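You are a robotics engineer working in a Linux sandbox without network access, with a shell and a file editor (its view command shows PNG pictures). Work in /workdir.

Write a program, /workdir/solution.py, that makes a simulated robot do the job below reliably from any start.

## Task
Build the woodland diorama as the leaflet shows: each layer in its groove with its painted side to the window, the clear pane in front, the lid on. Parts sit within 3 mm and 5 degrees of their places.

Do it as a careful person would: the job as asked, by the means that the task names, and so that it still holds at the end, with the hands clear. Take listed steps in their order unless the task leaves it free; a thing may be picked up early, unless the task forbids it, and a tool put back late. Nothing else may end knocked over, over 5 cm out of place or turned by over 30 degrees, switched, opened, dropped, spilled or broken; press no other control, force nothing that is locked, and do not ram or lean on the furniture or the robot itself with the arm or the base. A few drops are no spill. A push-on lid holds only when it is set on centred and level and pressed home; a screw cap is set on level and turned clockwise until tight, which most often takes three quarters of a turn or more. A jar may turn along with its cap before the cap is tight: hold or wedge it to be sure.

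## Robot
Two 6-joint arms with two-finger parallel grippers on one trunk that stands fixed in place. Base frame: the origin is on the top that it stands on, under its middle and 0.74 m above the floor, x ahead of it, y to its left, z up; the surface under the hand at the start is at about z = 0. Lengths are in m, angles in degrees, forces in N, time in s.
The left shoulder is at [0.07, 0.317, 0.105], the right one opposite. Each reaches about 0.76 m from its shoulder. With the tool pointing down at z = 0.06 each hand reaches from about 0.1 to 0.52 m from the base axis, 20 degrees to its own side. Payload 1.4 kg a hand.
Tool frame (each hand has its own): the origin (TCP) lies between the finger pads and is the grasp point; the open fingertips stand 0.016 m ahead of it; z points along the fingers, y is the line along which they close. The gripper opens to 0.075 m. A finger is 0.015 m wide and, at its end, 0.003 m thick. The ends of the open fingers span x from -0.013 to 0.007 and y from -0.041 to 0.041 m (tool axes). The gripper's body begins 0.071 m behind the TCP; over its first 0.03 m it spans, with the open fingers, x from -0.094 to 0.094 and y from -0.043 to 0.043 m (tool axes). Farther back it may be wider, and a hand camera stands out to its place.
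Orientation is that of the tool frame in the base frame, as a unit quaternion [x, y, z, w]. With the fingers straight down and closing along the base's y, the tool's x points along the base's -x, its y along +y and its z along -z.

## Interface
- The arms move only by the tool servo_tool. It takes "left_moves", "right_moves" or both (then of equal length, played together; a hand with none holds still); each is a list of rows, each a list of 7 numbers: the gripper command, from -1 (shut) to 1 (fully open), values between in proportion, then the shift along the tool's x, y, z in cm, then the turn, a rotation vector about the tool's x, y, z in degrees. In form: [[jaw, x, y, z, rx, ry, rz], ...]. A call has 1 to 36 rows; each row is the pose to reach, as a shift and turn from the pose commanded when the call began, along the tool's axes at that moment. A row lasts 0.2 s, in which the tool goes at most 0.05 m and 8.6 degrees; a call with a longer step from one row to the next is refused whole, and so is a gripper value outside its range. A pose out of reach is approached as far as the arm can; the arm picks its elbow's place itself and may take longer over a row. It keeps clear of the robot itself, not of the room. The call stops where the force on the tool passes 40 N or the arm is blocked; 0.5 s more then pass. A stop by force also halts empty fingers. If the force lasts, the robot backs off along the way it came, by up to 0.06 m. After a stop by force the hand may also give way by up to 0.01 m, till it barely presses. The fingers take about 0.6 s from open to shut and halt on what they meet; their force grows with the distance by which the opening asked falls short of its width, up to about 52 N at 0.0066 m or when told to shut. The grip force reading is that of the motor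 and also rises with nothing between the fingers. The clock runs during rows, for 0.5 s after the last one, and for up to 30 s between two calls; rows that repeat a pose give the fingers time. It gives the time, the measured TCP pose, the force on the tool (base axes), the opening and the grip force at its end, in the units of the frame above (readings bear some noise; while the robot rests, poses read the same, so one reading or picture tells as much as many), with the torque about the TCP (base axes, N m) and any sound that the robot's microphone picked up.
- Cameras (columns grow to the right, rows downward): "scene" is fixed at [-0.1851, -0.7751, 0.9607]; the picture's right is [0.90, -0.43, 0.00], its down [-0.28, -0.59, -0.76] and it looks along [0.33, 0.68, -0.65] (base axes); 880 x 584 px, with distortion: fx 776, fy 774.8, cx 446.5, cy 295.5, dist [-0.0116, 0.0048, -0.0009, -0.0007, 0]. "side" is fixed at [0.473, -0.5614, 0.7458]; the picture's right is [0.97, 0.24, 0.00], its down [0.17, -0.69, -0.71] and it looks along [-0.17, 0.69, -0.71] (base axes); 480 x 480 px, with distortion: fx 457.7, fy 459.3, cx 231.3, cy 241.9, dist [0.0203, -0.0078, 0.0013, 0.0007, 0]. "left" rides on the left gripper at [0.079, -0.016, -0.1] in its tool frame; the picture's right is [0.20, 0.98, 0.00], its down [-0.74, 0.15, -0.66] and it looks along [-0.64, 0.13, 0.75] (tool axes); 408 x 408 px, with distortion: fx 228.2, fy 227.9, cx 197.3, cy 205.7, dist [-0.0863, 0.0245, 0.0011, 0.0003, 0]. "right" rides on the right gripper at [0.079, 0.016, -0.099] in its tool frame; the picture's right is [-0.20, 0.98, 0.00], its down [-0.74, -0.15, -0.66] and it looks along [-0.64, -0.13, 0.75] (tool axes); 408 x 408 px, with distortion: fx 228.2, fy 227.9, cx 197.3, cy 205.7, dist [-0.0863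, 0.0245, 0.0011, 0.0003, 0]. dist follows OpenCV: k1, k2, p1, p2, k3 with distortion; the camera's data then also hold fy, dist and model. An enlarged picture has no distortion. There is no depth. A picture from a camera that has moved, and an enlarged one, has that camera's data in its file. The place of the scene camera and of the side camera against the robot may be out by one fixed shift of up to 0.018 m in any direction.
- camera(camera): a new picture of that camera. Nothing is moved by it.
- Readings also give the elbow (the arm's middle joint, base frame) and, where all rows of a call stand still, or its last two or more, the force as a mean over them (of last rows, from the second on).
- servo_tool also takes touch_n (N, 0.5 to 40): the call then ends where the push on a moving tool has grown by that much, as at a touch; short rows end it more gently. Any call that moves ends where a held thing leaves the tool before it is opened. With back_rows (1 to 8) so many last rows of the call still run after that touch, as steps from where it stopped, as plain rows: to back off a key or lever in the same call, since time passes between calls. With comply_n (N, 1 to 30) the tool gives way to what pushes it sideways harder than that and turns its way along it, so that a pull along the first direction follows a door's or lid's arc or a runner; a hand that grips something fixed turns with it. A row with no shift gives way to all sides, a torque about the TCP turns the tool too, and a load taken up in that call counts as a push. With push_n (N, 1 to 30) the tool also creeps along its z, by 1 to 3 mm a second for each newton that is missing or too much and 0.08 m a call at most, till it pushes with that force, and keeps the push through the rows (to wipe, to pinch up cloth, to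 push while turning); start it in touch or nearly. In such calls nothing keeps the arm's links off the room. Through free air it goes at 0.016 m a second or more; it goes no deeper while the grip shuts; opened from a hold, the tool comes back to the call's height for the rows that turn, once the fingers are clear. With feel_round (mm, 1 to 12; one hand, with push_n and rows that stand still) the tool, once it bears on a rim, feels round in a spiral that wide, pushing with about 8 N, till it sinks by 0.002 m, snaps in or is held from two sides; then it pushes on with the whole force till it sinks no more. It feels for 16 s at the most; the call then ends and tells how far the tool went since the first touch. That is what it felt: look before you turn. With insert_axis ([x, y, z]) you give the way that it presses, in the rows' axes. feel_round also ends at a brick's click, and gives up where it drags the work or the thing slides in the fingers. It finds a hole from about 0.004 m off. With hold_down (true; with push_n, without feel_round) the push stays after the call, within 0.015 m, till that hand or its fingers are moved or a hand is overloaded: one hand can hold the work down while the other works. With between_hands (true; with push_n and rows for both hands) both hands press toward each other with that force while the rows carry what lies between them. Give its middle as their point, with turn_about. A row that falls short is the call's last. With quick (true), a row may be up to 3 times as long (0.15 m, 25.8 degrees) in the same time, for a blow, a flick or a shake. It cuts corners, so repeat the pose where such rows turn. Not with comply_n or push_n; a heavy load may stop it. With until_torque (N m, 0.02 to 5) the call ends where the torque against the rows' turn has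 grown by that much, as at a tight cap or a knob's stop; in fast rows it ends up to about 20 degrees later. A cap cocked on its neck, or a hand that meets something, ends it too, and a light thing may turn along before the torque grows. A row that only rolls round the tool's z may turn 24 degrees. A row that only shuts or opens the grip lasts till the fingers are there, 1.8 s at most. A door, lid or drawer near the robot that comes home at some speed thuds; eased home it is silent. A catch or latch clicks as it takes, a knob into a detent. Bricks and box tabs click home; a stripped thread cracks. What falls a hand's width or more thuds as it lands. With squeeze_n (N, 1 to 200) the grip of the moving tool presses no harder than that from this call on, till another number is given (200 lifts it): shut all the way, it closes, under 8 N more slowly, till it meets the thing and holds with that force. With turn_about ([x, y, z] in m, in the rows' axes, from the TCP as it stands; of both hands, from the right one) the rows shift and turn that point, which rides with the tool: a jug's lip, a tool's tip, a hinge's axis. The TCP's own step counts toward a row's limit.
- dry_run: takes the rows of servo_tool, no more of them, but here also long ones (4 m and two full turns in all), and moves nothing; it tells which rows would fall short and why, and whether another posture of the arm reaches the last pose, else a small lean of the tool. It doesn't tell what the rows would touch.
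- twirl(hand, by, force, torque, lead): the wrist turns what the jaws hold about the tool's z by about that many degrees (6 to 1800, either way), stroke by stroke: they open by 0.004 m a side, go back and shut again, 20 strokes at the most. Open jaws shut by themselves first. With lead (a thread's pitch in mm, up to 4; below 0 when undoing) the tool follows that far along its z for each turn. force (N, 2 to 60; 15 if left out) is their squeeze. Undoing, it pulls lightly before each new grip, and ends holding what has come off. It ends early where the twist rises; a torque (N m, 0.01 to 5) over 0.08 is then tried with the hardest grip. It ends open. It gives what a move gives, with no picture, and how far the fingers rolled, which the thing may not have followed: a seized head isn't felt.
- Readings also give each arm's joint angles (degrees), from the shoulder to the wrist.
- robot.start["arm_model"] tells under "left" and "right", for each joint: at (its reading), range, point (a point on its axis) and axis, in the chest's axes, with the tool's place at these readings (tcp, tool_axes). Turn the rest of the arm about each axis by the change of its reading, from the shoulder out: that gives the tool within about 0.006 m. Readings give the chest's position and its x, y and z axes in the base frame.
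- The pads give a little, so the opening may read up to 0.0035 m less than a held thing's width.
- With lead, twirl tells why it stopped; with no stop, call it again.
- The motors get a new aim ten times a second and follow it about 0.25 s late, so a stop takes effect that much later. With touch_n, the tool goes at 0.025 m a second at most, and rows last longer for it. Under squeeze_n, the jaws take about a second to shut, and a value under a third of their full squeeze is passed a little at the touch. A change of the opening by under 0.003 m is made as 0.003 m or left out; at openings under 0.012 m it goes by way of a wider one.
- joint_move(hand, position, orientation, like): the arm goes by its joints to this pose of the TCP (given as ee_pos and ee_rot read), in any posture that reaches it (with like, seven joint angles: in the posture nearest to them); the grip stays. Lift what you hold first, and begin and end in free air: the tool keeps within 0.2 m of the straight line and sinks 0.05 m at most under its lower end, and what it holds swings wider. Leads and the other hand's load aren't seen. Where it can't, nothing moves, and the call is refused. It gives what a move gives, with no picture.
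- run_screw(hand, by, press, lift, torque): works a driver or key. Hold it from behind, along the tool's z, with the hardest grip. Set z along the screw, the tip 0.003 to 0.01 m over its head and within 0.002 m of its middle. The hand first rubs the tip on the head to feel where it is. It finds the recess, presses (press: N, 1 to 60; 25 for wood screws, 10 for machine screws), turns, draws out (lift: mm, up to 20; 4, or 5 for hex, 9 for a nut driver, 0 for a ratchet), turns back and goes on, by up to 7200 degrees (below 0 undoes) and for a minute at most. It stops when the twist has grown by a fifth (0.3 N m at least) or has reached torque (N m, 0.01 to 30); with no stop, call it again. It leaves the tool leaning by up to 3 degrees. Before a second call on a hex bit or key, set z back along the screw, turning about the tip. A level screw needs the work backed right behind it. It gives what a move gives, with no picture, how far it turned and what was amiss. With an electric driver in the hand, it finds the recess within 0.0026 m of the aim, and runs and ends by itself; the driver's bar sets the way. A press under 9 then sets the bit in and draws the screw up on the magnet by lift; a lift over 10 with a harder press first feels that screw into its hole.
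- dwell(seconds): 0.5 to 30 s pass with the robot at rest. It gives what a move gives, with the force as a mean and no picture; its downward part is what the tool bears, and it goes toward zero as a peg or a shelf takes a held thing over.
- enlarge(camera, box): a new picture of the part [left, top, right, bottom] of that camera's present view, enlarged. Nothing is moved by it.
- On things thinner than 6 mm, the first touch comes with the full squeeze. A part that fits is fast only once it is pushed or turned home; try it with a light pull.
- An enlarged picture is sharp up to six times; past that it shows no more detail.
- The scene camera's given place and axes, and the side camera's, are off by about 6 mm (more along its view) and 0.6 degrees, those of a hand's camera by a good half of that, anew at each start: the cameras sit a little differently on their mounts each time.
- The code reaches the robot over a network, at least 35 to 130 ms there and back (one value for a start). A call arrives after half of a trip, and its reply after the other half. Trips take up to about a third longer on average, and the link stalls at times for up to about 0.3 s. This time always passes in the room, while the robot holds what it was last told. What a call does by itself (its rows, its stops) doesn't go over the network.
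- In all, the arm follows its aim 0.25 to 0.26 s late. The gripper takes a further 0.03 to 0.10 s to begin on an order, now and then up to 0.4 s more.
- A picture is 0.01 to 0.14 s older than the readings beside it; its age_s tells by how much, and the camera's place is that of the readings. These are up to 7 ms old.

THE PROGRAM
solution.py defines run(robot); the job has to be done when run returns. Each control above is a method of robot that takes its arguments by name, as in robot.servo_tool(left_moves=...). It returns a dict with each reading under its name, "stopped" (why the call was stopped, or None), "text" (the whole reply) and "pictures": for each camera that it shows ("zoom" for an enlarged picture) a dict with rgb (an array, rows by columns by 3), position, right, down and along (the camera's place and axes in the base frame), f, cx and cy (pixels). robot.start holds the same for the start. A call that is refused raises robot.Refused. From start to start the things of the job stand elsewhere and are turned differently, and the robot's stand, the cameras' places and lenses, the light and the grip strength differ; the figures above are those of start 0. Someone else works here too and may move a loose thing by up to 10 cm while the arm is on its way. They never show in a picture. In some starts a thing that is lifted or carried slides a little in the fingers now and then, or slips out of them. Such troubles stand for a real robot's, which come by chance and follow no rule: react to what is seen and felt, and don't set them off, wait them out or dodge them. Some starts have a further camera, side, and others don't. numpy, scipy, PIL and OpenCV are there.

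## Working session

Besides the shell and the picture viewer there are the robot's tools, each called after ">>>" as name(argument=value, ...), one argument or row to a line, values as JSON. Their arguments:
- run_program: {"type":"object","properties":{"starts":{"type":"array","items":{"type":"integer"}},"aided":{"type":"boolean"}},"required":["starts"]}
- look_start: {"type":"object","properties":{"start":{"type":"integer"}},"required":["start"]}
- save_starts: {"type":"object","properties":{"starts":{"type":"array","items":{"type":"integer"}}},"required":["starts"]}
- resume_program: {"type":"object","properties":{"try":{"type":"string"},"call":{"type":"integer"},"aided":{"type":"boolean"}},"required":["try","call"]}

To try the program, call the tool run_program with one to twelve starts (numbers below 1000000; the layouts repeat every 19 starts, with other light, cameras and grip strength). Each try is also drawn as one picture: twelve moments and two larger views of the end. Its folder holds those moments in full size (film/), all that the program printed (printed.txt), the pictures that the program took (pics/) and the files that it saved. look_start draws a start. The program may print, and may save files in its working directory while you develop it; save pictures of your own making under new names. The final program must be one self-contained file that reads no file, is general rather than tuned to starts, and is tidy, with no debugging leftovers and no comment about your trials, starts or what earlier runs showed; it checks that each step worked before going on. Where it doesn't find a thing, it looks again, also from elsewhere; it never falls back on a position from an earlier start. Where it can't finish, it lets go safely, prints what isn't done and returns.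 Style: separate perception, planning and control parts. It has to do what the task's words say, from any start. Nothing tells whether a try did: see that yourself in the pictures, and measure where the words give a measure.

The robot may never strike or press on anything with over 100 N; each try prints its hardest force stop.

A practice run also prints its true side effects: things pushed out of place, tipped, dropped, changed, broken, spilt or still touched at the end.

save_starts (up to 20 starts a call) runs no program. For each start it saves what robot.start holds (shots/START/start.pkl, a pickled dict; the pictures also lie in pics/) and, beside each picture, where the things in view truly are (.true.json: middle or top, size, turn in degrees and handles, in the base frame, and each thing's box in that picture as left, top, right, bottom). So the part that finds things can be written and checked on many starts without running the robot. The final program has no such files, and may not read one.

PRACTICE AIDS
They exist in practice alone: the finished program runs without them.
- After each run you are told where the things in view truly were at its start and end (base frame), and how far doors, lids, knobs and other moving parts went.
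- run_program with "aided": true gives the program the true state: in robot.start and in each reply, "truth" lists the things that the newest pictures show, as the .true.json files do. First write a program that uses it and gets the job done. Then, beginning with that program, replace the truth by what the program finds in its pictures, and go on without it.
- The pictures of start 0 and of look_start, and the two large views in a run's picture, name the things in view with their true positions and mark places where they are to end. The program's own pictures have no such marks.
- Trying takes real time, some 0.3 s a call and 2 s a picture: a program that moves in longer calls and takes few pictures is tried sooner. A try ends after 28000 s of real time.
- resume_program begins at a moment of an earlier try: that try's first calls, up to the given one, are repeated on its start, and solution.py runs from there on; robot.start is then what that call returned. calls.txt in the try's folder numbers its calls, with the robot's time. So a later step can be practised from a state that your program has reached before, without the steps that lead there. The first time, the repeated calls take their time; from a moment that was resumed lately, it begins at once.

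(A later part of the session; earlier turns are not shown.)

>>> run_program(
  starts=[190,191,192,193,195,196,197,198,199,200,201,202],
)

```text
start 190: the program ran to its end; ended at 731 s after 393 calls; force stops 0; side effects: none; picture: runs/024_start190/film.png
truly, at the start (base frame, m): diorama case middle [0.358, 0.141, 0.062], turned -93.0 degrees; blue sky layer middle [0.339, 0.395, 0.058], turned -103.0 degrees; purple mountain layer middle [0.207, 0.426, 0.058], turned -103.0 degrees; teal hill layer middle [0.258, -0.196, 0.058], turned -106.0 degrees; green fir layer middle [0.426, 0.375, 0.058], turned -103.0 degrees; yellow fence layer middle [0.295, 0.406, 0.058], turned -103.0 degrees; red toadstool layer middle [0.383, 0.385, 0.058], turned -103.0 degrees; black bough layer middle [0.251, 0.416, 0.058], turned -103.0 degrees; clear pane middle [0.218, -0.185, 0.058], turned -106.0 degrees; skylight lid middle [0.375, -0.229, 0.036], turned -106.0 degrees; lid board middle [0.335, -0.218, 0.014], turned -106.0 degrees; layer rack middle [0.317, 0.4, 0.014], turned -103.0 degrees; floral paper pad middle [0.63, -0.325, 0.006], turned -88.0 degrees; door lever middle [-0.111, 0.772, 0.281], turned to -0.0 degrees (shut 0.0, open 40.0); diorama leaflet middle [0.633, 0.05, 0.133], turned -90.0 degrees
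truly, at the end (base frame, m): diorama case middle [0.358, 0.141, 0.062], turned -93.0 degrees; blue sky layer middle [0.428, 0.138, 0.072], turned -93.0 degrees; purple mountain layer middle [0.408, 0.139, 0.072], turned -93.0 degrees; teal hill layer middle [0.388, 0.139, 0.072], turned -93.0 degrees; green fir layer middle [0.369, 0.142, 0.072], turned -93.0 degrees; yellow fence layer middle [0.348, 0.141, 0.072], turned -93.0 degrees; red toadstool layer middle [0.328, 0.144, 0.072], turned -93.0 degrees; black bough layer middle [0.308, 0.143, 0.072], turned -93.0 degrees; clear pane middle [0.288, 0.145, 0.072], turned -93.0 degrees; skylight lid middle [0.358, 0.141, 0.125], turned -93.0 degrees; layer rack middle [0.317, 0.401, 0.014], turned -103.0 degrees; lid board middle [0.335, -0.218, 0.014], turned -106.0 degrees; floral paper pad middle [0.63, -0.325, 0.006], turned -88.0 degrees; ledger paper pad middle [0.63, 0.56, 0.006], turned -93.0 degrees; diorama leaflet middle [0.633, 0.05, 0.133], turned -90.0 degrees
truly, parts that move: door lever turns from 0 (shut) to 40 (open) degrees: -0 at the start, -0 to -0 on the way, -0 at the end
done=9 real=924 cpu=150 calls=393 stopped in row 7 (left hand): held thing left tool; commande | a move fell short. | a move fell short.

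start 191: the program ran to its end; ended at 765 s after 415 calls; force stops 0; side effects: none; picture: runs/024_start191/film.png
truly, at the start (base frame, m): diorama case middle [0.3, 0.125, 0.062], turned -66.0 degrees; blue sky layer middle [0.333, 0.415, 0.058], turned -97.0 degrees; purple mountain layer middle [0.199, 0.431, 0.058], turned -97.0 degrees; teal hill layer middle [0.269, -0.213, 0.058], turned -96.0 degrees; green fir layer middle [0.423, 0.404, 0.058], turned -97.0 degrees; yellow fence layer middle [0.289, 0.42, 0.058], turned -97.0 degrees; red toadstool layer middle [0.378, 0.409, 0.058], turned -97.0 degrees; black bough layer middle [0.244, 0.426, 0.058], turned -97.0 degrees; clear pane middle [0.228, -0.209, 0.058], turned -96.0 degrees; skylight lid middle [0.391, -0.226, 0.036], turned -96.0 degrees; lid board middle [0.349, -0.222, 0.014], turned -96.0 degrees; layer rack middle [0.311, 0.418, 0.014], turned -97.0 degrees; floral paper pad middle [0.63, -0.325, 0.006], turned -88.0 degrees; door lever middle [-0.111, 0.772, 0.281], turned to -0.0 degrees (shut 0.0, open 40.0); diorama leaflet middle [0.622, 0.05, 0.133], turned -89.0 degrees
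truly, at the end (base frame, m): diorama case middle [0.3, 0.125, 0.062], turned -66.0 degrees; blue sky layer middle [0.365, 0.153, 0.072], turned -66.0 degrees; purple mountain layer middle [0.346, 0.145, 0.072], turned -66.0 degrees; teal hill layer middle [0.327, 0.138, 0.072], turned -66.0 degrees; green fir layer middle [0.309, 0.13, 0.072], turned -66.0 degrees; yellow fence layer middle [0.291, 0.12, 0.072], turned -66.0 degrees; red toadstool layer middle [0.273, 0.112, 0.072], turned -66.0 degrees; black bough layer middle [0.255, 0.104, 0.072], turned -66.0 degrees; clear pane middle [0.236, 0.098, 0.072], turned -66.0 degrees; skylight lid middle [0.3, 0.124, 0.125], turned -66.0 degrees; layer rack middle [0.311, 0.418, 0.014], turned -97.0 degrees; lid board middle [0.349, -0.222, 0.014], turned -96.0 degrees; floral paper pad middle [0.63, -0.325, 0.006], turned -88.0 degrees; ledger paper pad middle [0.63, 0.56, 0.006], turned -93.0 degrees
truly, parts that move: door lever turns from 0 (shut) to 40 (open) degrees: -0 at the start, -0 to -0 on the way, -0 at the end
done=9 real=948 cpu=127 calls=415 this grip does not take blue layer to its place. | stopped in row 5 (right hand): held thing left tool; command | stopped in row 3 (right hand): held thing left tool; command

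start 192: the program ran to its end; ended at 482 s after 278 calls; force stops 0; side effects: none; picture: runs/024_start192/film.png
truly, at the start (base frame, m): diorama case middle [0.261, -0.261, 0.062], turned -119.0 degrees; blue sky layer middle [0.265, 0.12, 0.058], turned -87.0 degrees; purple mountain layer middle [0.13, 0.114, 0.058], turned -87.0 degrees; teal hill layer middle [0.151, -0.528, 0.058], turned -92.0 degrees; green fir layer middle [0.355, 0.125, 0.058], turned -87.0 degrees; yellow fence layer middle [0.22, 0.118, 0.058], turned -87.0 degrees; red toadstool layer middle [0.31, 0.122, 0.058], turned -87.0 degrees; black bough layer middle [0.175, 0.116, 0.058], turned -87.0 degrees; clear pane middle [0.109, -0.527, 0.058], turned -92.0 degrees; skylight lid middle [0.273, -0.533, 0.036], turned -92.0 degrees; diorama leaflet middle [0.519, -0.247, 0.133], turned -93.0 degrees; ledger paper pad middle [0.53, 0.26, 0.006], turned -93.0 degrees; layer rack middle [0.243, 0.119, 0.014], turned -87.0 degrees; lid board middle [0.231, -0.532, 0.014], turned -92.0 degrees; floral paper pad middle [0.53, -0.625, 0.006], turned -88.0 degrees
truly, at the end (base frame, m): diorama case middle [0.261, -0.261, 0.062], turned -119.0 degrees; blue sky layer middle [0.323, -0.295, 0.072], turned -119.0 degrees; purple mountain layer middle [0.305, -0.285, 0.072], turned -119.0 degrees; teal hill layer middle [0.287, -0.276, 0.072], turned -119.0 degrees; green fir layer middle [0.27, -0.265, 0.072], turned -118.0 degrees; yellow fence layer middle [0.253, -0.256, 0.072], turned -118.0 degrees; red toadstool layer middle [0.235, -0.247, 0.072], turned -119.0 degrees; black bough layer middle [0.217, -0.237, 0.072], turned -119.0 degrees; clear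 pane middle [0.2, -0.227, 0.072], turned -119.0 degrees; skylight lid middle [0.261, -0.261, 0.125], turned -118.0 degrees; diorama leaflet middle [0.519, -0.247, 0.133], turned -93.0 degrees; ledger paper pad middle [0.53, 0.26, 0.006], turned -93.0 degrees; lid board middle [0.231, -0.532, 0.014], turned -92.0 degrees; layer rack middle [0.243, 0.119, 0.014], turned -87.0 degrees; floral paper pad middle [0.53, -0.625, 0.006], turned -88.0 degrees
done=9 real=625 cpu=53 calls=278 this grip does not take clear pane to its place.

start 193: the program ran to its end; ended at 628 s after 520 calls; force stops 0; side effects: dio rack is still touched; picture: runs/024_start193/film.png
truly, at the start (base frame, m): diorama case middle [0.274, 0.119, 0.062], turned -62.0 degrees; blue sky layer middle [0.36, 0.37, 0.058], turned -86.0 degrees; purple mountain layer middle [0.226, 0.361, 0.058], turned -86.0 degrees; teal hill layer middle [0.258, -0.228, 0.058], turned -79.0 degrees; green fir layer middle [0.45, 0.376, 0.058], turned -86.0 degrees; yellow fence layer middle [0.315, 0.367, 0.058], turned -86.0 degrees; red toadstool layer middle [0.405, 0.373, 0.058], turned -86.0 degrees; black bough layer middle [0.27, 0.364, 0.058], turned -86.0 degrees; clear pane middle [0.217, -0.236, 0.058], turned -79.0 degrees; skylight lid middle [0.378, -0.205, 0.036], turned -79.0 degrees; lid board middle [0.337, -0.213, 0.014], turned -79.0 degrees; layer rack middle [0.338, 0.368, 0.014], turned -86.0 degrees; floral paper pad middle [0.63, -0.325, 0.006], turned -88.0 degrees; door lever middle [-0.111, 0.772, 0.281], turned to -0.0 degrees (shut 0.0, open 40.0)
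truly, at the end (base frame, m): diorama case middle [0.317, 0.094, 0.062], turned -42.0 degrees; blue sky layer middle [0.363, 0.147, 0.072], turned -42.0 degrees; purple mountain layer middle [0.35, 0.132, 0.072], turned -42.0 degrees; teal hill layer middle [0.337, 0.117, 0.072], turned -42.0 degrees; green fir layer middle [0.323, 0.102, 0.072], turned -42.0 degrees; yellow fence layer middle [0.31, 0.087, 0.072], turned -42.0 degrees; red toadstool layer middle [0.296, 0.072, 0.072], turned -42.0 degrees; black bough layer middle [0.283, 0.057, 0.072], turned -42.0 degrees; clear pane middle [0.272, 0.042, 0.072], turned -42.0 degrees; skylight lid middle [0.253, -0.45, 0.028], turned -55.0 degrees; layer rack middle [0.209, 0.237, 0.046], turned -42.0 degrees; lid board middle [0.337, -0.213, 0.014], turned -79.0 degrees; diorama leaflet middle [0.618, 0.158, 0.133], turned -93.0 degrees; floral paper pad middle [0.63, -0.325, 0.006], turned -88.0 degrees; ledger paper pad middle [0.63, 0.56, 0.006], turned -93.0 degrees
truly, parts that move: door lever turns from 0 (shut) to 40 (open) degrees: -0 at the start, -0 to -0 on the way, -0 at the end
done=8 real=1054 cpu=100 calls=520 case is not where it was expected. | clear pane caught on rim. | clear pane caught on rim. | lid caught on rim. | lid caught on rim. | lid caught on rim. | lid caught on rim. | lid caught on rim. | lid caught on rim. | lid caught on rim. | lid caught on rim. | lid caught on rim. | lid caught on rim. | lid caught on rim. | lid caught on rim. | Gave up: lid could not be put in place. Not in place: lid.

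start 195: the program ran to its end; ended at 467 s after 275 calls; force stops 0; side effects: none; picture: runs/024_start195/film.png
truly, at the start (base frame, m): diorama case middle [0.275, -0.209, 0.062], turned -79.0 degrees; blue sky layer middle [0.294, 0.157, 0.058], turned -82.0 degrees; purple mountain layer middle [0.16, 0.138, 0.058], turned -82.0 degrees; teal hill layer middle [0.191, -0.445, 0.058], turned -98.0 degrees; green fir layer middle [0.383, 0.17, 0.058], turned -82.0 degrees; yellow fence layer middle [0.249, 0.151, 0.058], turned -82.0 degrees; red toadstool layer middle [0.338, 0.163, 0.058], turned -82.0 degrees; black bough layer middle [0.205, 0.145, 0.058], turned -82.0 degrees; clear pane middle [0.149, -0.439, 0.058], turned -98.0 degrees; skylight lid middle [0.311, -0.462, 0.036], turned -98.0 degrees; diorama leaflet middle [0.577, -0.165, 0.133], turned -88.0 degrees; ledger paper pad middle [0.58, 0.31, 0.006], turned -93.0 degrees; layer rack middle [0.272, 0.154, 0.014], turned -82.0 degrees; lid board middle [0.27, -0.456, 0.014], turned -98.0 degrees; floral paper pad middle [0.58, -0.575, 0.006], turned -88.0 degrees
truly, at the end (base frame, m): diorama case middle [0.275, -0.209, 0.062], turned -79.0 degrees; blue sky layer middle [0.344, -0.195, 0.072], turned -79.0 degrees; purple mountain layer middle [0.325, -0.2, 0.072], turned -79.0 degrees; teal hill layer middle [0.304, -0.203, 0.072], turned -79.0 degrees; green fir layer middle [0.285, -0.207, 0.072], turned -79.0 degrees; yellow fence layer middle [0.265, -0.21, 0.072], turned -79.0 degrees; red toadstool layer middle [0.246, -0.214, 0.072], turned -79.0 degrees; black bough layer middle [0.226, -0.218, 0.072], turned -79.0 degrees; clear pane middle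 [0.206, -0.222, 0.072], turned -79.0 degrees; skylight lid middle [0.275, -0.21, 0.125], turned -79.0 degrees; lid board middle [0.27, -0.456, 0.014], turned -98.0 degrees; layer rack middle [0.273, 0.154, 0.014], turned -82.0 degrees; ledger paper pad middle [0.58, 0.31, 0.006], turned -93.0 degrees; diorama leaflet middle [0.577, -0.165, 0.133], turned -88.0 degrees; floral paper pad middle [0.58, -0.575, 0.006], turned -88.0 degrees
done=9 real=608 cpu=53 calls=275

start 196: the program ran to its end; ended at 465 s after 274 calls; force stops 0; side effects: none; picture: runs/024_start196/film.png
truly, at the start (base frame, m): diorama case middle [0.365, 0.133, 0.062], turned -93.0 degrees; blue sky layer middle [0.355, 0.412, 0.058], turned -103.0 degrees; purple mountain layer middle [0.224, 0.443, 0.058], turned -103.0 degrees; teal hill layer middle [0.253, -0.211, 0.058], turned -109.0 degrees; green fir layer middle [0.443, 0.391, 0.058], turned -103.0 degrees; yellow fence layer middle [0.312, 0.422, 0.058], turned -103.0 degrees; red toadstool layer middle [0.399, 0.402, 0.058], turned -103.0 degrees; black bough layer middle [0.268, 0.432, 0.058], turned -103.0 degrees; clear pane middle [0.213, -0.198, 0.058], turned -109.0 degrees; skylight lid middle [0.369, -0.25, 0.036], turned -109.0 degrees; lid board middle [0.329, -0.237, 0.014], turned -109.0 degrees; floral paper pad middle [0.63, -0.325, 0.006], turned -88.0 degrees; layer rack middle [0.334, 0.417, 0.014], turned -103.0 degrees; door lever middle [-0.111, 0.772, 0.281], turned to -0.0 degrees (shut 0.0, open 40.0)
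truly, at the end (base frame, m): diorama case middle [0.413, 0.179, 0.062], turned -92.0 degrees; blue sky layer middle [0.483, 0.177, 0.072], turned -92.0 degrees; purple mountain layer middle [0.463, 0.177, 0.072], turned -92.0 degrees; teal hill layer middle [0.444, 0.179, 0.072], turned -92.0 degrees; green fir layer middle [0.423, 0.179, 0.072], turned -92.0 degrees; yellow fence layer middle [0.403, 0.18, 0.072], turned -92.0 degrees; red toadstool layer middle [0.383, 0.18, 0.072], turned -92.0 degrees; black bough layer middle [0.363, 0.181, 0.072], turned -92.0 degrees; clear pane middle [0.344, 0.182, 0.072], turned -92.0 degrees; skylight lid middle [0.414, 0.18, 0.125], turned -92.0 degrees; layer rack middle [0.334, 0.417, 0.014], turned -103.0 degrees; lid board middle [0.329, -0.237, 0.014], turned -109.0 degrees; floral paper pad middle [0.63, -0.325, 0.006], turned -88.0 degrees; diorama leaflet middle [0.632, 0.094, 0.133], turned -90.0 degrees; ledger paper pad middle [0.63, 0.56, 0.006], turned -93.0 degrees
truly, parts that move: door lever turns from 0 (shut) to 40 (open) degrees: -0 at the start, -0 to -0 on the way, -0 at the end
done=9 real=584 cpu=56 calls=274

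start 197: the program ran to its end; ended at 612 s after 397 calls; force stops 0; side effects: none; picture: runs/024_start197/film.png
truly, at the start (base frame, m): diorama case middle [0.283, -0.258, 0.062], turned -82.0 degrees; blue sky layer middle [0.248, 0.076, 0.058], turned -81.0 degrees; purple mountain layer middle [0.115, 0.055, 0.058], turned -81.0 degrees; teal hill layer middle [0.186, -0.538, 0.058], turned -89.0 degrees; green fir layer middle [0.337, 0.091, 0.058], turned -81.0 degrees; yellow fence layer middle [0.204, 0.069, 0.058], turned -81.0 degrees; red toadstool layer middle [0.293, 0.083, 0.058], turned -81.0 degrees; black bough layer middle [0.159, 0.062, 0.058], turned -81.0 degrees; clear pane middle [0.144, -0.539, 0.058], turned -89.0 degrees; skylight lid middle [0.308, -0.536, 0.036], turned -89.0 degrees; diorama leaflet middle [0.525, -0.24, 0.133], turned -90.0 degrees; ledger paper pad middle [0.53, 0.26, 0.006], turned -93.0 degrees; layer rack middle [0.227, 0.073, 0.014], turned -81.0 degrees; lid board middle [0.266, -0.537, 0.014], turned -89.0 degrees; floral paper pad middle [0.53, -0.625, 0.006], turned -88.0 degrees
truly, at the end (base frame, m): diorama case middle [0.281, -0.262, 0.062], turned -80.0 degrees; blue sky layer middle [0.35, -0.249, 0.072], turned -80.0 degrees; purple mountain layer middle [0.33, -0.253, 0.072], turned -80.0 degrees; teal hill layer middle [0.31, -0.256, 0.072], turned -80.0 degrees; green fir layer middle [0.291, -0.259, 0.072], turned -80.0 degrees; yellow fence layer middle [0.271, -0.264, 0.072], turned -80.0 degrees; red toadstool layer middle [0.252, -0.267, 0.072], turned -80.0 degrees; black bough layer middle [0.232, -0.269, 0.072], turned -80.0 degrees; clear pane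 middle [0.212, -0.273, 0.072], turned -80.0 degrees; skylight lid middle [0.28, -0.262, 0.125], turned -80.0 degrees; diorama leaflet middle [0.525, -0.24, 0.133], turned -90.0 degrees; ledger paper pad middle [0.53, 0.26, 0.006], turned -93.0 degrees; lid board middle [0.266, -0.537, 0.014], turned -89.0 degrees; layer rack middle [0.227, 0.073, 0.014], turned -81.0 degrees; floral paper pad middle [0.53, -0.625, 0.006], turned -88.0 degrees
done=9 real=809 cpu=68 calls=397 clear pane caught on rim. | this grip does not take clear pane to its place. | clear pane caught on rim. | clear pane caught on rim.

start 198: the program ran to its end; ended at 748 s after 509 calls; force stops 0; side effects: none; picture: runs/024_start198/film.png
truly, at the start (base frame, m): diorama case middle [0.4, 0.101, 0.062], turned -98.0 degrees; blue sky layer middle [0.318, 0.417, 0.058], turned -110.0 degrees; purple mountain layer middle [0.191, 0.464, 0.058], turned -110.0 degrees; teal hill layer middle [0.263, -0.216, 0.058], turned -93.0 degrees; green fir layer middle [0.402, 0.386, 0.058], turned -110.0 degrees; yellow fence layer middle [0.276, 0.433, 0.058], turned -110.0 degrees; red toadstool layer middle [0.36, 0.401, 0.058], turned -110.0 degrees; black bough layer middle [0.234, 0.448, 0.058], turned -110.0 degrees; clear pane middle [0.221, -0.214, 0.058], turned -93.0 degrees; skylight lid middle [0.385, -0.222, 0.036], turned -93.0 degrees; lid board middle [0.343, -0.22, 0.014], turned -93.0 degrees; layer rack middle [0.297, 0.425, 0.014], turned -110.0 degrees; floral paper pad middle [0.63, -0.325, 0.006], turned -88.0 degrees; door lever middle [-0.111, 0.772, 0.281], turned to -0.0 degrees (shut 0.0, open 40.0); diorama leaflet middle [0.63, 0.077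, 0.133], turned -90.0 degrees
truly, at the end (base frame, m): diorama case middle [0.4, 0.101, 0.062], turned -97.0 degrees; blue sky layer middle [0.47, 0.091, 0.072], turned -97.0 degrees; purple mountain layer middle [0.45, 0.095, 0.072], turned -97.0 degrees; teal hill layer middle [0.43, 0.098, 0.072], turned -97.0 degrees; green fir layer middle [0.41, 0.099, 0.072], turned -97.0 degrees; yellow fence layer middle [0.39, 0.101, 0.072], turned -97.0 degrees; red toadstool layer middle [0.371, 0.105, 0.072], turned -97.0 degrees; black bough layer middle [0.351, 0.107, 0.072], turned -97.0 degrees; clear pane middle [0.331, 0.11, 0.072], turned -97.0 degrees; skylight lid middle [0.2, 0.029, 0.039], turned -62.0 degrees; layer rack middle [0.297, 0.425, 0.014], turned -110.0 degrees; lid board middle [0.343, -0.22, 0.014], turned -93.0 degrees; floral paper pad middle [0.63, -0.325, 0.006], turned -88.0 degrees; diorama leaflet middle [0.63, 0.077, 0.133], turned -90.0 degrees; ledger paper pad middle [0.63, 0.56, 0.006], turned -93.0 degrees
truly, parts that move: door lever turns from 0 (shut) to 40 (open) degrees: -0 at the start, -0 to -0 on the way, -0 at the end
done=8 real=1015 cpu=125 calls=509 black layer is out of reach. | stopped in row 5 (right hand): held thing left tool; command | lid caught on rim. | lid caught on rim. | lid caught on rim. | lid caught on rim. | lid caught on rim. | lid caught on rim. | lid caught on rim. | lid caught on rim. | lid caught on rim. | lid caught on rim. | lid caught on rim. | Gave up: lid could not be put in place. Not in place: lid.

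start 199: the program ran to its end; ended at 509 s after 310 calls; force stops 0; side effects: none; picture: runs/024_start199/film.png
truly, at the start (base frame, m): diorama case middle [0.342, -0.234, 0.062], turned -84.0 degrees; blue sky layer middle [0.277, 0.084, 0.058], turned -71.0 degrees; purple mountain layer middle [0.15, 0.04, 0.058], turned -71.0 degrees; teal hill layer middle [0.202, -0.495, 0.058], turned -85.0 degrees; green fir layer middle [0.362, 0.114, 0.058], turned -71.0 degrees; yellow fence layer middle [0.235, 0.07, 0.058], turned -71.0 degrees; red toadstool layer middle [0.32, 0.099, 0.058], turned -71.0 degrees; black bough layer middle [0.192, 0.055, 0.058], turned -71.0 degrees; clear pane middle [0.16, -0.499, 0.058], turned -85.0 degrees; skylight lid middle [0.323, -0.485, 0.036], turned -85.0 degrees; lid board middle [0.281, -0.489, 0.014], turned -85.0 degrees; ledger paper pad middle [0.58, 0.31, 0.006], turned -93.0 degrees; layer rack middle [0.256, 0.077, 0.014], turned -71.0 degrees; floral paper pad middle [0.58, -0.575, 0.006], turned -88.0 degrees
truly, at the end (base frame, m): diorama case middle [0.342, -0.234, 0.062], turned -84.0 degrees; blue sky layer middle [0.411, -0.227, 0.072], turned -85.0 degrees; purple mountain layer middle [0.392, -0.23, 0.072], turned -85.0 degrees; teal hill layer middle [0.371, -0.23, 0.072], turned -85.0 degrees; green fir layer middle [0.352, -0.232, 0.072], turned -84.0 degrees; yellow fence layer middle [0.332, -0.236, 0.072], turned -85.0 degrees; red toadstool layer middle [0.312, -0.236, 0.072], turned -85.0 degrees; black bough layer middle [0.292, -0.24, 0.072], turned -85.0 degrees; clear pane middle [0.272, -0.242, 0.072], turned -84.0 degrees; skylight lid middle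 [0.341, -0.235, 0.125], turned -84.0 degrees; lid board middle [0.281, -0.489, 0.014], turned -85.0 degrees; ledger paper pad middle [0.58, 0.31, 0.006], turned -93.0 degrees; diorama leaflet middle [0.56, -0.162, 0.133], turned -90.0 degrees; layer rack middle [0.255, 0.077, 0.014], turned -71.0 degrees; floral paper pad middle [0.58, -0.575, 0.006], turned -88.0 degrees
done=9 real=650 cpu=53 calls=310

start 200: the program ran to its end; ended at 445 s after 263 calls; force stops 0; side effects: none; picture: runs/024_start200/film.png
truly, at the start (base frame, m): diorama case middle [0.373, 0.131, 0.062], turned -104.0 degrees; blue sky layer middle [0.336, 0.366, 0.058], turned -95.0 degrees; purple mountain layer middle [0.201, 0.378, 0.058], turned -95.0 degrees; teal hill layer middle [0.258, -0.214, 0.058], turned -111.0 degrees; green fir layer middle [0.425, 0.358, 0.058], turned -95.0 degrees; yellow fence layer middle [0.291, 0.37, 0.058], turned -95.0 degrees; red toadstool layer middle [0.38, 0.362, 0.058], turned -95.0 degrees; black bough layer middle [0.246, 0.374, 0.058], turned -95.0 degrees; clear pane middle [0.219, -0.199, 0.058], turned -111.0 degrees; skylight lid middle [0.372, -0.259, 0.036], turned -111.0 degrees; lid board middle [0.333, -0.243, 0.014], turned -111.0 degrees; layer rack middle [0.314, 0.368, 0.014], turned -95.0 degrees; floral paper pad middle [0.63, -0.325, 0.006], turned -88.0 degrees; door lever middle [-0.111, 0.772, 0.281], turned to -0.0 degrees (shut 0.0, open 40.0)
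truly, at the end (base frame, m): diorama case middle [0.373, 0.131, 0.062], turned -104.0 degrees; blue sky layer middle [0.441, 0.115, 0.072], turned -104.0 degrees; purple mountain layer middle [0.421, 0.119, 0.072], turned -104.0 degrees; teal hill layer middle [0.403, 0.124, 0.072], turned -104.0 degrees; green fir layer middle [0.383, 0.13, 0.072], turned -103.0 degrees; yellow fence layer middle [0.363, 0.133, 0.072], turned -104.0 degrees; red toadstool layer middle [0.344, 0.139, 0.072], turned -104.0 degrees; black bough layer middle [0.324, 0.142, 0.072], turned -104.0 degrees; clear pane middle [0.305, 0.148, 0.072], turned -104.0 degrees; skylight lid middle [0.373, 0.131, 0.125], turned -104.0 degrees; layer rack middle [0.313, 0.368, 0.014], turned -95.0 degrees; lid board middle [0.333, -0.243, 0.014], turned -111.0 degrees; diorama leaflet middle [0.608, 0.179, 0.133], turned -91.0 degrees; floral paper pad middle [0.63, -0.325, 0.006], turned -88.0 degrees; ledger paper pad middle [0.63, 0.56, 0.006], turned -93.0 degrees
truly, parts that move: door lever turns from 0 (shut) to 40 (open) degrees: -0 at the start, -0 to -0 on the way, -0 at the end
done=9 real=589 cpu=56 calls=263

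start 201: the program ran to its end; ended at 683 s after 378 calls; force stops 0; side effects: none; picture: runs/024_start201/film.png
truly, at the start (base frame, m): diorama case middle [0.244, -0.216, 0.062], turned -79.0 degrees; blue sky layer middle [0.283, 0.09, 0.058], turned -81.0 degrees; purple mountain layer middle [0.149, 0.069, 0.058], turned -81.0 degrees; teal hill layer middle [0.193, -0.479, 0.058], turned -104.0 degrees; green fir layer middle [0.372, 0.104, 0.058], turned -81.0 degrees; yellow fence layer middle [0.238, 0.083, 0.058], turned -81.0 degrees; red toadstool layer middle [0.327, 0.097, 0.058], turned -81.0 degrees; black bough layer middle [0.194, 0.076, 0.058], turned -81.0 degrees; clear pane middle [0.152, -0.468, 0.058], turned -104.0 degrees; skylight lid middle [0.311, -0.509, 0.036], turned -104.0 degrees; diorama leaflet middle [0.564, -0.155, 0.133], turned -86.0 degrees; ledger paper pad middle [0.58, 0.31, 0.006], turned -93.0 degrees; lid board middle [0.27, -0.499, 0.014], turned -104.0 degrees; layer rack middle [0.261, 0.086, 0.014], turned -81.0 degrees; floral paper pad middle [0.58, -0.575, 0.006], turned -88.0 degrees
truly, at the end (base frame, m): diorama case middle [0.244, -0.216, 0.062], turned -79.0 degrees; blue sky layer middle [0.313, -0.202, 0.072], turned -79.0 degrees; purple mountain layer middle [0.293, -0.207, 0.072], turned -79.0 degrees; teal hill layer middle [0.273, -0.21, 0.072], turned -79.0 degrees; green fir layer middle [0.253, -0.213, 0.072], turned -79.0 degrees; yellow fence layer middle [0.234, -0.217, 0.072], turned -79.0 degrees; red toadstool layer middle [0.214, -0.221, 0.072], turned -79.0 degrees; black bough layer middle [0.195, -0.225, 0.072], turned -80.0 degrees; clear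 pane middle [0.175, -0.228, 0.072], turned -79.0 degrees; skylight lid middle [0.244, -0.216, 0.125], turned -79.0 degrees; lid board middle [0.27, -0.499, 0.014], turned -104.0 degrees; diorama leaflet middle [0.564, -0.155, 0.133], turned -86.0 degrees; ledger paper pad middle [0.58, 0.31, 0.006], turned -93.0 degrees; layer rack middle [0.261, 0.086, 0.014], turned -81.0 degrees; floral paper pad middle [0.58, -0.575, 0.006], turned -88.0 degrees
done=9 real=891 cpu=101 calls=378 blue layer caught on rim. | stopped in row 10 (left hand): held thing left tool; command | black layer is out of reach.

start 202: the program ran to its end; ended at 558 s after 337 calls; force stops 0; side effects: none; picture: runs/024_start202/film.png
truly, at the start (base frame, m): diorama case middle [0.256, 0.119, 0.062], turned -105.0 degrees; blue sky layer middle [0.367, 0.404, 0.058], turned -101.0 degrees; purple mountain layer middle [0.234, 0.428, 0.058], turned -101.0 degrees; teal hill layer middle [0.268, -0.198, 0.058], turned -92.0 degrees; green fir layer middle [0.455, 0.387, 0.058], turned -101.0 degrees; yellow fence layer middle [0.323, 0.412, 0.058], turned -101.0 degrees; red toadstool layer middle [0.411, 0.395, 0.058], turned -101.0 degrees; black bough layer middle [0.279, 0.42, 0.058], turned -101.0 degrees; clear pane middle [0.226, -0.197, 0.058], turned -92.0 degrees; skylight lid middle [0.39, -0.203, 0.036], turned -92.0 degrees; lid board middle [0.348, -0.201, 0.014], turned -92.0 degrees; layer rack middle [0.345, 0.408, 0.014], turned -101.0 degrees; floral paper pad middle [0.63, -0.325, 0.006], turned -88.0 degrees; door lever middle [-0.111, 0.772, 0.281], turned to -0.0 degrees (shut 0.0, open 40.0); diorama leaflet middle [0.627, 0.084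, 0.133], turned -90.0 degrees
truly, at the end (base frame, m): diorama case middle [0.256, 0.119, 0.062], turned -105.0 degrees; blue sky layer middle [0.324, 0.102, 0.072], turned -105.0 degrees; purple mountain layer middle [0.304, 0.106, 0.072], turned -105.0 degrees; teal hill layer middle [0.285, 0.111, 0.072], turned -105.0 degrees; green fir layer middle [0.266, 0.118, 0.072], turned -105.0 degrees; yellow fence layer middle [0.246, 0.122, 0.072], turned -104.0 degrees; red toadstool layer middle [0.227, 0.126, 0.072], turned -104.0 degrees; black bough layer middle [0.207, 0.131, 0.072], turned -105.0 degrees; clear pane middle [0.188, 0.136, 0.072], turned -105.0 degrees; skylight lid middle [0.256, 0.118, 0.125], turned -105.0 degrees; layer rack middle [0.346, 0.408, 0.014], turned -101.0 degrees; lid board middle [0.348, -0.201, 0.014], turned -92.0 degrees; floral paper pad middle [0.63, -0.325, 0.006], turned -88.0 degrees; diorama leaflet middle [0.627, 0.084, 0.133], turned -90.0 degrees; ledger paper pad middle [0.63, 0.56, 0.006], turned -93.0 degrees
truly, parts that move: door lever turns from 0 (shut) to 40 (open) degrees: -0 at the start, -0 to -0 on the way, -0 at the end
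done=9 real=728 cpu=76 calls=336 black layer is out of reach. | a move was refused: row 31 steps farther than a row can; not | lid caught on rim. | lid caught on rim.
```

View /workdir/runs/024_start193/film.png

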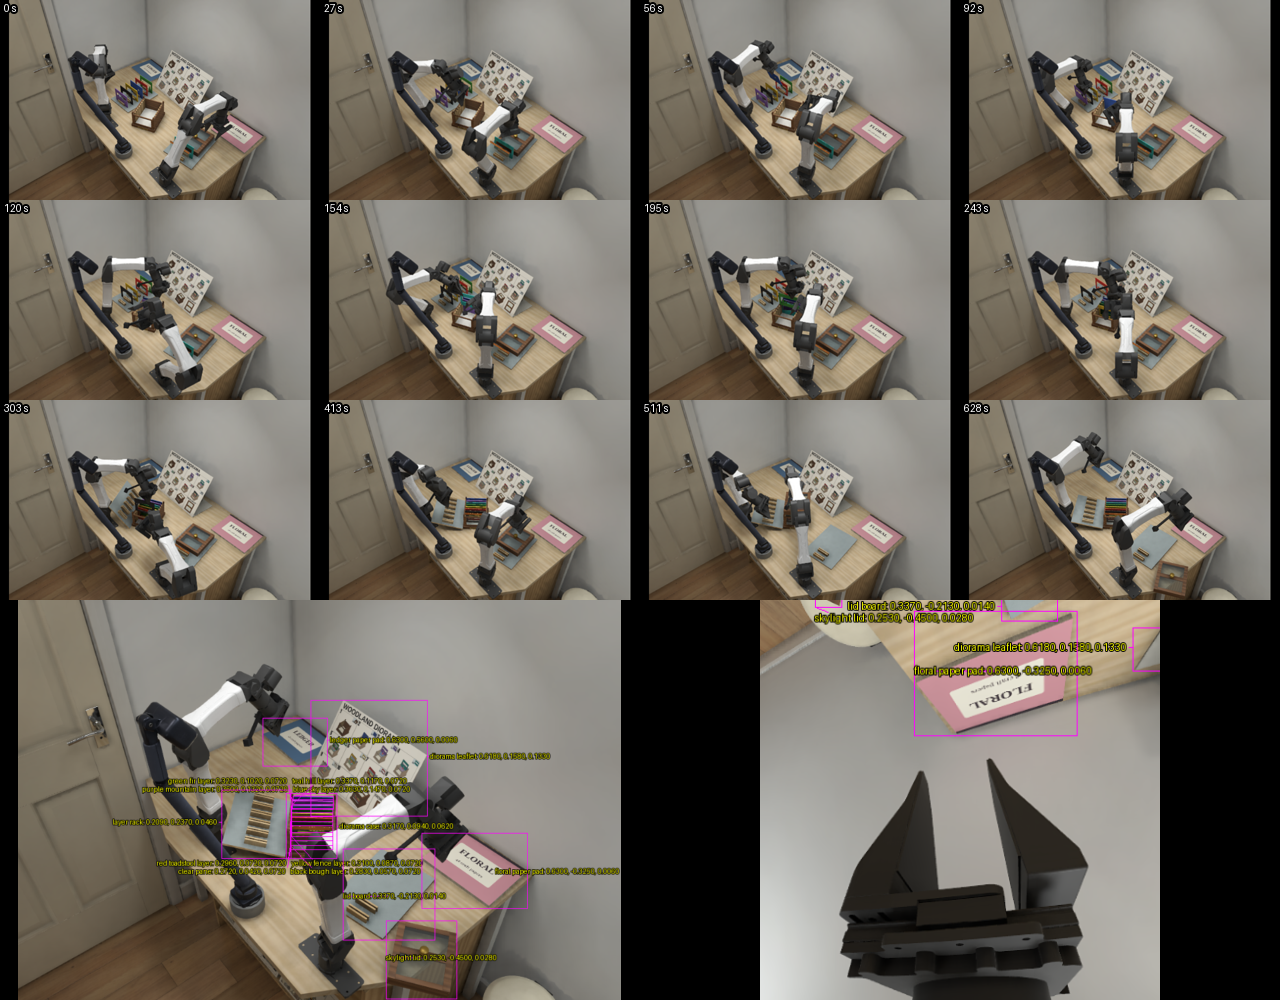

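```bash
cd /workdir; cat dev/brief.sh; sh dev/brief.sh runs/024_start193/debug.txt | cut -c1-170 | head -90
```

```text
grep -E "^(Setback|Gave|find_|pick_up|hand_over|set_down|stand_up|Traceback|[A-Za-z]*Error)|FIND|RESCUE|SEATED" "$@" | sed -E 's/ +/ /g; s/ layer//; s/real=//; s/ middle//' | cut -c1-150
 SEATED blue [0. 0. 0. 0. 0. 0.]
 SEATED purple [0. 0. 0. 0. 0. 0.]
 SEATED teal [0. 0. 0. 0. 0. 0.]
 SEATED green [0. 0. 0. 0. 0. 0.]
 SEATED yellow [0. 0. 0. 0. 0. 0.]
 SEATED red [0. 0. 0. 0. 0. 0.]
 SEATED black [0. 0. 0. 0. 0. 0.]
Setback: the case is not where it was expected.
Setback: the clear pane caught on the rim.
Setback: the clear pane caught on the rim.
 SEATED clear pane [0. 0. 0. 0. 0. 0.]
Setback: the lid caught on the rim.
Setback: the lid caught on the rim.
Setback: the lid caught on the rim.
Setback: the lid caught on the rim.
Setback: the lid caught on the rim.
Setback: the lid caught on the rim.
Setback: the lid caught on the rim.
Setback: the lid caught on the rim.
Setback: the lid caught on the rim.
Setback: the lid caught on the rim.
Setback: the lid caught on the rim.
Setback: the lid caught on the rim.
Gave up: the lid could not be put in place. Not in place: lid.
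set_down ['lid'] t=607.2 1022 call=513
```

```bash
cd /workdir && awk '/^pick \[.black/,/^pick \[.clear/' runs/024_start193/debug.txt | cut -c1-170; ls runs/024_start193/ runs/024_start193/film | head -40; ls runs/024_start193/pics | wc -l
```

```text
pick ['black layer'] t=276.6 real=362 call=171
      call172 right rows12 lag [-0.3  0.2 -0.1 -0.5 -0.2 -0.7] strain 3.2 F [0.8, 0.3, 1.5] w 0.0749 
      call173 left rows2 lag [-0.2  0.1 -0.4  0.7  0.4 -0.3] strain 1.7 F [-1.5, 0.4, -0.9] w 0.0363 
      call174 left rows11 lag [ 0.1 -0.1  0.1  0.4 -0.6  0.8] strain 1.9 F [1.5, -0.2, -0.2] w 0.0363 
    fit#168 left rack 0.72 n300 c0.84/351 [ 0.5 -0.3 -1.2 -0.2  0.   0.2]
    fit#169 left black layer 0.80 n59 c0.62/109 [-1.2 -0.1  0.   0.   0.  -0.1]
      call176 left rows9 lag [ 0.1  0.2  0.1 -0.3  0.2 -0.2] strain 1.9 F [-1.5, 1.6, 0.8] w 0.0363 
    fit#170 left rack 0.64 n308 c0.70/361 [ 0.9  0.  -0.1  0.1  0.1 -0.1]
    fit#171 left black layer 0.78 n69 c0.45/150 [ 0.7  0.1 -0.1  0.1  0.2 -0.1]
  settled 1.0 in 0
      call178 left rows2 lag [-0.2  0.2  0.  -0.3  0.4 -0.1] strain 1.5 F [-0.5, 0.0, 4.3] w 0.0031 
  grip left pinch [24.4 -0.  88.5] z [0.35, -0.0, -0.94] w 0.0031 54.8
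      call179 left rows12 lag [-0.1 -0.1 -0.3 -1.5 -0.6  0.9] strain 8.6 F [2.0, 0.7, -2.1] w 0.0031 
      call180 left rows7 lag [-0.  -0.6 -0.4 -2.  -1.1  1.6] strain 12.4 F [0.1, -0.3, -5.3] w 0.0031 
seat ['black layer'] t=294.1 real=378 call=180
      call181 left rows16 lag [-0.5  0.3 -0.2 -0.3  0.7 -0.8] strain 2.3 F [0.7, -1.3, 0.4] w 0.0031 
    fit#172 right case 0.61 n586 c0.89/1765 [ 2.8  1.4  0.7  0.1 -0.1 -0.4]
    fit#173 right black layer 0.78 n153 c0.95/137 [-15.3   1.2  -4.4  -0.1   8.2  -0.3]
    fit#174 left case 0.62 n464 c0.55/1052 [ 1.2  0.3  0.9 -0.1 -0.2 -0.1]
    fit#175 left black layer 0.76 n100 c0.73/148 [ 0.  -0.1 -0.3  0.1  0.1  0.3]
  off seat [-19.3   0.7 109.7  -0.3   8.8  -0.5] in hand [-13.9   0.   -3.2   0.    7.9   0.1]
      call184 left rows16 lag [-0.1 -0.2  0.2 -0.7 -0.1 -0.2] strain 2.4 F [0.5, -0.1, 0.5] w 0.0031 
    fit#176 right case 0.69 n554 c0.91/1504 [ 0.2 -0.2  0.   0.   0.   0.1]
    fit#177 right black layer 0.78 n152 c0.95/144 [-0.1  0.  -0.4  0.   0.1 -0.2]
    fit#178 left case 0.64 n424 c0.57/902 [-0.2  0.7  0.4 -0.1 -0.1  0. ]
    fit#179 left black layer 0.76 n103 c0.70/144 [-0.1  0.  -0.3  0.   0.1  0.1]
  off seat [-1.1  0.5 88.3  0.2  0.3 -0.2] in hand [-14.1   0.1  -3.4   0.1   8.    0.1]
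      call187 left rows3 lag [-0.1 -0.3  0.4 -1.  -0.1 -0.5] strain 2.8 F [0.9, -0.8, 0.9] w 0.0031 
      call188 left rows3 lag [ 0.1  0.  -0.1 -0.3 -0.3 -0.4] strain 2.0 F [1.2, -0.1, 0.7] w 0.0031 
      call189 left rows3 lag [ 0.2  0.1 -0.2 -0.1 -0.5 -0.1] strain 1.4 F [-1.1, 0.7, -2.5] w 0.0031 
      call190 left rows3 lag [ 0.1  0.1 -0.2  0.1 -0.4 -0.2] strain 1.0 F [-0.1, -0.1, -0.8] w 0.0031 
  settled 2.1 in 4
      call191 left rows8 lag [ 0.2 -0.2  0.4 -0.7 -0.2  0.1] strain 1.5 F [0.9, -1.3, 1.6] w 0.0031 
    fit#180 right case 0.68 n496 c0.91/1519 [0.1 0.1 0.3 0.  0.  0.1]
    fit#181 right black layer 0.81 n110 c0.94/153 [-0.1  0.1  0.4  0.   0.2 -0.2]
    fit#182 left case 0.66 n384 c0.54/1001 [ 0.3 -0.5  0.1 -0.1  0.  -0.1]
    fit#183 left black layer 0.75 n97 c0.68/134 [-0.2 -0.1 -0.3  0.   0.   0.1]
  off seat [-0.9  0.  72.2  0.1  0.3  0. ] in hand [-14.4   0.   -3.2   0.    8.2   0.1]
      call194 left rows19 lag [-0.1  0.2 -0.  -0.5  0.2  0.1] strain 2.1 F [0.2, -1.5, 0.7] w 0.0031 
      call195 left rows2 lag [-0.2  0.3 -0.2 -0.5  0.3  0.2] strain 3.0 F [1.3, -1.5, 1.4] w 0.0129 
      call196 left rows8 lag [-0.1  0.3 -0.5  0.7  0.3 -0.2] strain 1.2 F [-0.5, 1.5, -1.7] w 0.0129 
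check_seated ['black layer'] t=318.7 real=421 call=196
    fit#184 right case 0.67 n692 c0.89/1956 [0.2 0.  0.  0.  0.  0.1]
    fit#185 right black layer 0.76 n77 c0.94/80 [ 0.   0.1 -0.1 -0.2 -0.2 -0.1]
    fit#186 left case 0.65 n634 c0.53/1592 [ 0.9 -0.4  0.5  0.  -0.1  0. ]
    fit#187 left black layer 0.80 n79 c0.72/123 [ 0.  -0.6 -0.1  0.3  0.1  0.1]
  SEATED black layer [0. 0. 0. 0. 0. 0.]
pick ['clear pane'] t=318.7 real=423 call=198
runs/024_start193/:
calls.txt
debug.txt
film
film.png
log.pkl
pics
printed.txt
solution.py

runs/024_start193/film:
00_0s.png
01_27s.png
02_56s.png
03_92s.png
04_120s.png
05_154s.png
06_195s.png
07_243s.png
08_303s.png
09_413s.png
10_511s.png
11_628s.png
554
```

```bash
cd /workdir && for f in runs/024_*/debug.txt runs/014_*/debug.txt; do grep -A1 "^  grip" $f | grep "rows1[0-9]\|rows[6-9]" | sed -E 's/.*strain ([0-9.]+).*/\1/' ; done | sort -n | awk '{a[NR]=$1} END{print NR; for(i=int(NR*0.9);i<=NR;i++) printf "%s ", a[i]; print ""}'; awk '/^pick \[.lid/,0' runs/024_start193/debug.txt | grep -v "call[0-9]" | cut -c1-150 | head -60
```

```text
211
4.2 4.3 4.3 4.4 4.6 4.7 4.7 4.7 4.8 5.1 5.1 5.2 5.3 5.3 5.4 5.5 5.5 5.8 6.1 6.7 7.1 7.9 8.6 
pick ['lid'] t=404.5 real=605 call=276
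    fit#280 right board 0.75 n152 c0.93/117 [-0.3 -0.7 -1.3 -0.5 -0.3  0.1]
    fit#281 right lid 0.76 n138 c0.92/65 [-0.1  0.1  0.  -0.1 -0.1  0. ]
    fit#282 right board 0.68 n172 c0.84/152 [-1.5 -0.8 -0.2 -0.1 -0.3  0.2]
    fit#283 right lid 0.70 n150 c0.83/68 [-1.2 -0.6  0.   0.   0.   0.2]
  settled 1.3 in 2
  grip right pinch [-0.2 -0.8 44. ] z [0.13, 0.48, -0.87] w 0.023 54.7
seat ['lid'] t=423.9 real=632 call=287
    fit#284 left case 0.55 n303 c0.69/2019 [ 4.3  0.3  4.3  0.1 -0.7 -0.2]
    fit#285 left lid 0.73 n149 c0.95/91 [-4.2 -5.8 -3.1 -0.8  0.3  0.5]
    fit#286 right case 0.00 n0 c-1.00/0 [0. 0. 0. 0. 0. 0.]
    fit#287 right lid 0.77 n142 c0.97/74 [ 1.5  1.4  3.4  0.8  0.1 -0.3]
    fit#288 scene case 0.67 n59 c0.66/65 [-0.4 -0.2  0.   0.   0.   0. ]
    fit#289 scene lid 0.21 n55 c0.93/19 [-0.2 -0.4 -0.1  0.1 -0.1  0.1]
  off seat [-5.5 -8.6 42.8 -1.4  0.3  1. ] in hand [-1.6 -3.1  1.3  0.2  0.4  0.2]
    fit#290 left case 0.59 n168 c0.76/1452 [-0.1  0.1  0.4  0.1  0.1  0.1]
    fit#291 left lid 0.74 n156 c0.95/77 [-0.1  0.5 -0.3  0.6 -0.3  0. ]
    fit#292 right case 0.00 n0 c-1.00/0 [0. 0. 0. 0. 0. 0.]
    fit#293 right lid 0.72 n143 c0.94/67 [0.1 0.2 0.4 0.2 0.1 0. ]
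    fit#294 scene case 0.72 n39 c0.89/41 [-0.2  0.2  0.   0.   0.   0. ]
    fit#295 scene lid 0.25 n54 c0.74/14 [-0.2 -0.2  0.   0.1 -0.1  0.2]
  off seat [-1.4 -2.5 28.6  0.1 -0.1  0.2] in hand [-1.4 -2.4  1.4  1.   0.1  0.1]
  settled 2.8 in 4
    fit#296 left case 0.58 n140 c0.85/1251 [0.  0.2 0.2 0.1 0.1 0.1]
    fit#297 left lid 0.71 n157 c0.96/93 [-2.2 -0.6  3.1 -0.6  3.   0. ]
    fit#298 right case 0.00 n0 c-1.00/0 [0. 0. 0. 0. 0. 0.]
    fit#299 right lid 0.72 n141 c0.96/53 [ 0.  -0.2 -1.6 -0.1  0.   0.1]
    fit#300 scene case 0.69 n42 c0.90/45 [-0.1  0.1  0.   0.   0.   0.1]
    fit#301 scene lid 0.20 n54 c0.66/16 [ 0.5  0.  -0.1  0.  -0.1  0.1]
  off seat [-2.1 -1.4 25.3  0.   3.   0. ] in hand [-3.6 -3.4  2.3  0.1  3.   0.3]
Setback: the lid caught on the rim.
take_stock ['lid'] t=441.8 real=668 call=304
locate ['case'] t=441.8 real=668 call=304
    fit#302 left case 0.56 n348 c0.69/2193 [-0.5 -0.4  0.   0.1  0.1 -0.2]
    fit#303 right lid 0.79 n139 c0.96/81 [ 1.   0.   0.1  0.  -1.2 -0.6]
    fit#304 left lid 0.77 n145 c0.93/94 [ 0.  -1.6 -3.1 -0.4 -0.2 -0.1]
seat ['lid'] t=441.8 real=671 call=307
    fit#305 left case 0.67 n252 c0.78/1346 [ 0.4  2.2 -0.9  0.8  0.4  0.1]
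    fit#306 left lid 0.77 n122 c0.96/61 [-0.8 -2.3 -0.4 -0.3  0.   1. ]
    fit#307 right case 0.00 n0 c-1.00/0 [0. 0. 0. 0. 0. 0.]
    fit#308 right lid 0.78 n140 c0.95/70 [ 0.5  1.5  0.5  0.2  0.  -1. ]
    fit#309 scene case 0.69 n61 c0.55/115 [-0.7 -0.5  0.   0.   0.   0. ]
    fit#310 scene lid 0.23 n56 c0.84/19 [ 0.5  0.4  0.2  0.1 -0.1  0. ]
  off seat [-1.7 -5.7 45.7 -1.5 -0.1  0.2] in hand [-2.7 -3.5  2.1  0.2  1.6 -0.3]
    fit#311 left case 0.68 n150 c0.83/863 [0.3 0.7 0.5 0.  0.  0.1]
    fit#312 left lid 0.72 n102 c0.96/56 [-0.5  1.   0.4  0.1 -0.1  0.4]
    fit#313 right case 0.00 n0 c-1.00/0 [0. 0. 0. 0. 0. 0.]
    fit#314 right lid 0.73 n141 c0.93/70 [ 0.1 -0.3 -0.2  0.1  0.  -0.3]
    fit#315 scene case 0.68 n41 c0.84/52 [-0.2 -0.1  0.   0.   0.   0. ]
    fit#316 scene lid 0.26 n54 c0.67/20 [ 0.  -0.1  0.   0.1 -0.1  0.1]
  off seat [-2.5 -1.6 28.8 -0.3  0.   0.2] in hand [-2.6 -3.2  2.1  0.3  1.4 -0.2]
  settled 0.8 in 4
    fit#317 left case 0.65 n84 c0.88/723 [0.2 0.4 0.4 0.  0.  0.1]
    fit#318 left lid 0.75 n100 c0.97/72 [-2.2 -1.8  2.3 -0.9  1.7  0.6]
    fit#319 right case 0.00 n0 c-1.00/0 [0. 0. 0. 0. 0. 0.]
    fit#320 right lid 0.75 n139 c0.94/77 [ 0.5  0.7 -1.2  0.1  0.  -0.5]
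    fit#321 scene case 0.73 n40 c0.94/53 [-0.1  0.   0.   0.   0.   0. ]
    fit#322 scene lid 0.18 n55 c0.68/16 [-0.1  0.3  0.2 -0.1  0.   0. ]
  off seat [-3.1 -2.  25.1 -0.4  2.4  0.4] in hand [-3.9 -4.2  3.  -0.6  3.1 -0.2]
Setback: the lid caught on the rim.
```

```bash
cd /workdir && awk '/^pick \[.lid/,0' runs/024_start198/debug.txt | grep -v "call[0-9]\|fit#" | cut -c1-150 | head -40
```

```text
pick ['lid'] t=458.2 real=611 call=257
  settled 1.0 in 0
  grip right pinch [-0.5  0.3 45.8] z [-0.5, 0.29, -0.82] w 0.0231 58.0
seat ['lid'] t=475.1 real=626 call=266
      TEXT stopped in row 5 (right hand): the held thing left the tool; the commanded pose is now the measured one
Setback: stopped in row 5 (right hand): the held thing left the tool; the commanded pose is now the measured one.
take_stock ['lid'] t=477.2 real=628 call=267
find_fallen ['lid'] t=477.2 real=628 call=267
search_site ['lid'] t=486.4 real=634 call=271
  FIND#0 lid OnGround 4 score 0.42 middle [ 419.2 -150.5   33.7] y [1.0, -0.05, -0.03] z [0.04, 0.05, 1.0]
  FIND#1 lid OnGround 8 score 0.43 middle [ 418.5 -150.3   34.8] y [1.0, -0.05, -0.03] z [0.03, 0.04, 1.0]
pick ['lid'] t=512.0 real=691 call=285
  settled 1.4 in 3
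  grip left pinch [ 1.1  0.7 45.4] z [0.5, 0.29, -0.82] w 0.0229 57.7
seat ['lid'] t=556.4 real=713 call=298
  off seat [-1.4 -9.3 47.4 -0.9  0.4  0.4] in hand [ 0.5 -0.4  0.2  0.4 -0.1  0.2]
  off seat [-2.3 -4.4 29.8 -1.   0.7  0.3] in hand [ 0.3 -0.4  0.4  0.4  0.1  0.2]
  settled 1.1 in 3
  off seat [ 1.4 -4.3 14.3 -0.7 -0.4 -0.1] in hand [ 0.6 -0.3  0.2  0.4 -0.1  0.1]
Setback: the lid caught on the rim.
take_stock ['lid'] t=577.5 real=744 call=315
locate ['case'] t=577.5 real=744 call=315
seat ['lid'] t=577.5 real=746 call=318
  off seat [-1.8 -0.1 48.9 -0.1  0.2  0. ] in hand [ 0.8 -0.2  0.3  0.7 -0.3  0.2]
  off seat [-1.7 -3.8 29.1 -1.2  0.6 -0.1] in hand [ 0.7 -0.3  0.2  0.6 -0.2  0.1]
  settled 2.4 in 4
  off seat [-0.3 -2.1 26.  -0.2  0.1  0. ] in hand [-0.4 -1.   0.8 -0.4  0.8  0.1]
Setback: the lid caught on the rim.
take_stock ['lid'] t=593.9 real=769 call=335
locate ['case'] t=593.9 real=769 call=335
seat ['lid'] t=593.9 real=771 call=338
  off seat [-2.5 -3.7 46.2 -0.8  0.6 -0.1] in hand [ 0.2 -1.1 -0.2 -0.4  0.7  0.2]
  off seat [-1.9 -3.3 29.  -0.7  0.6 -0.1] in hand [ 0.1 -1.1  0.  -0.4  0.8  0.2]
  settled 1.5 in 2
  off seat [-0.1 -1.1 26.3 -0.1  0.2 -0.2] in hand [-1.2 -2.   0.9 -1.6  1.9  0.1]
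Setback: the lid caught on the rim.
take_stock ['lid'] t=607.7 real=792 call=353
locate ['case'] t=607.7 real=792 call=353
seat ['lid'] t=607.7 real=795 call=356
  off seat [-3.5 -3.7 46.3 -1.   1.   0. ] in hand [-0.8 -2.1 -0.1 -1.4  1.9  0.2]
```

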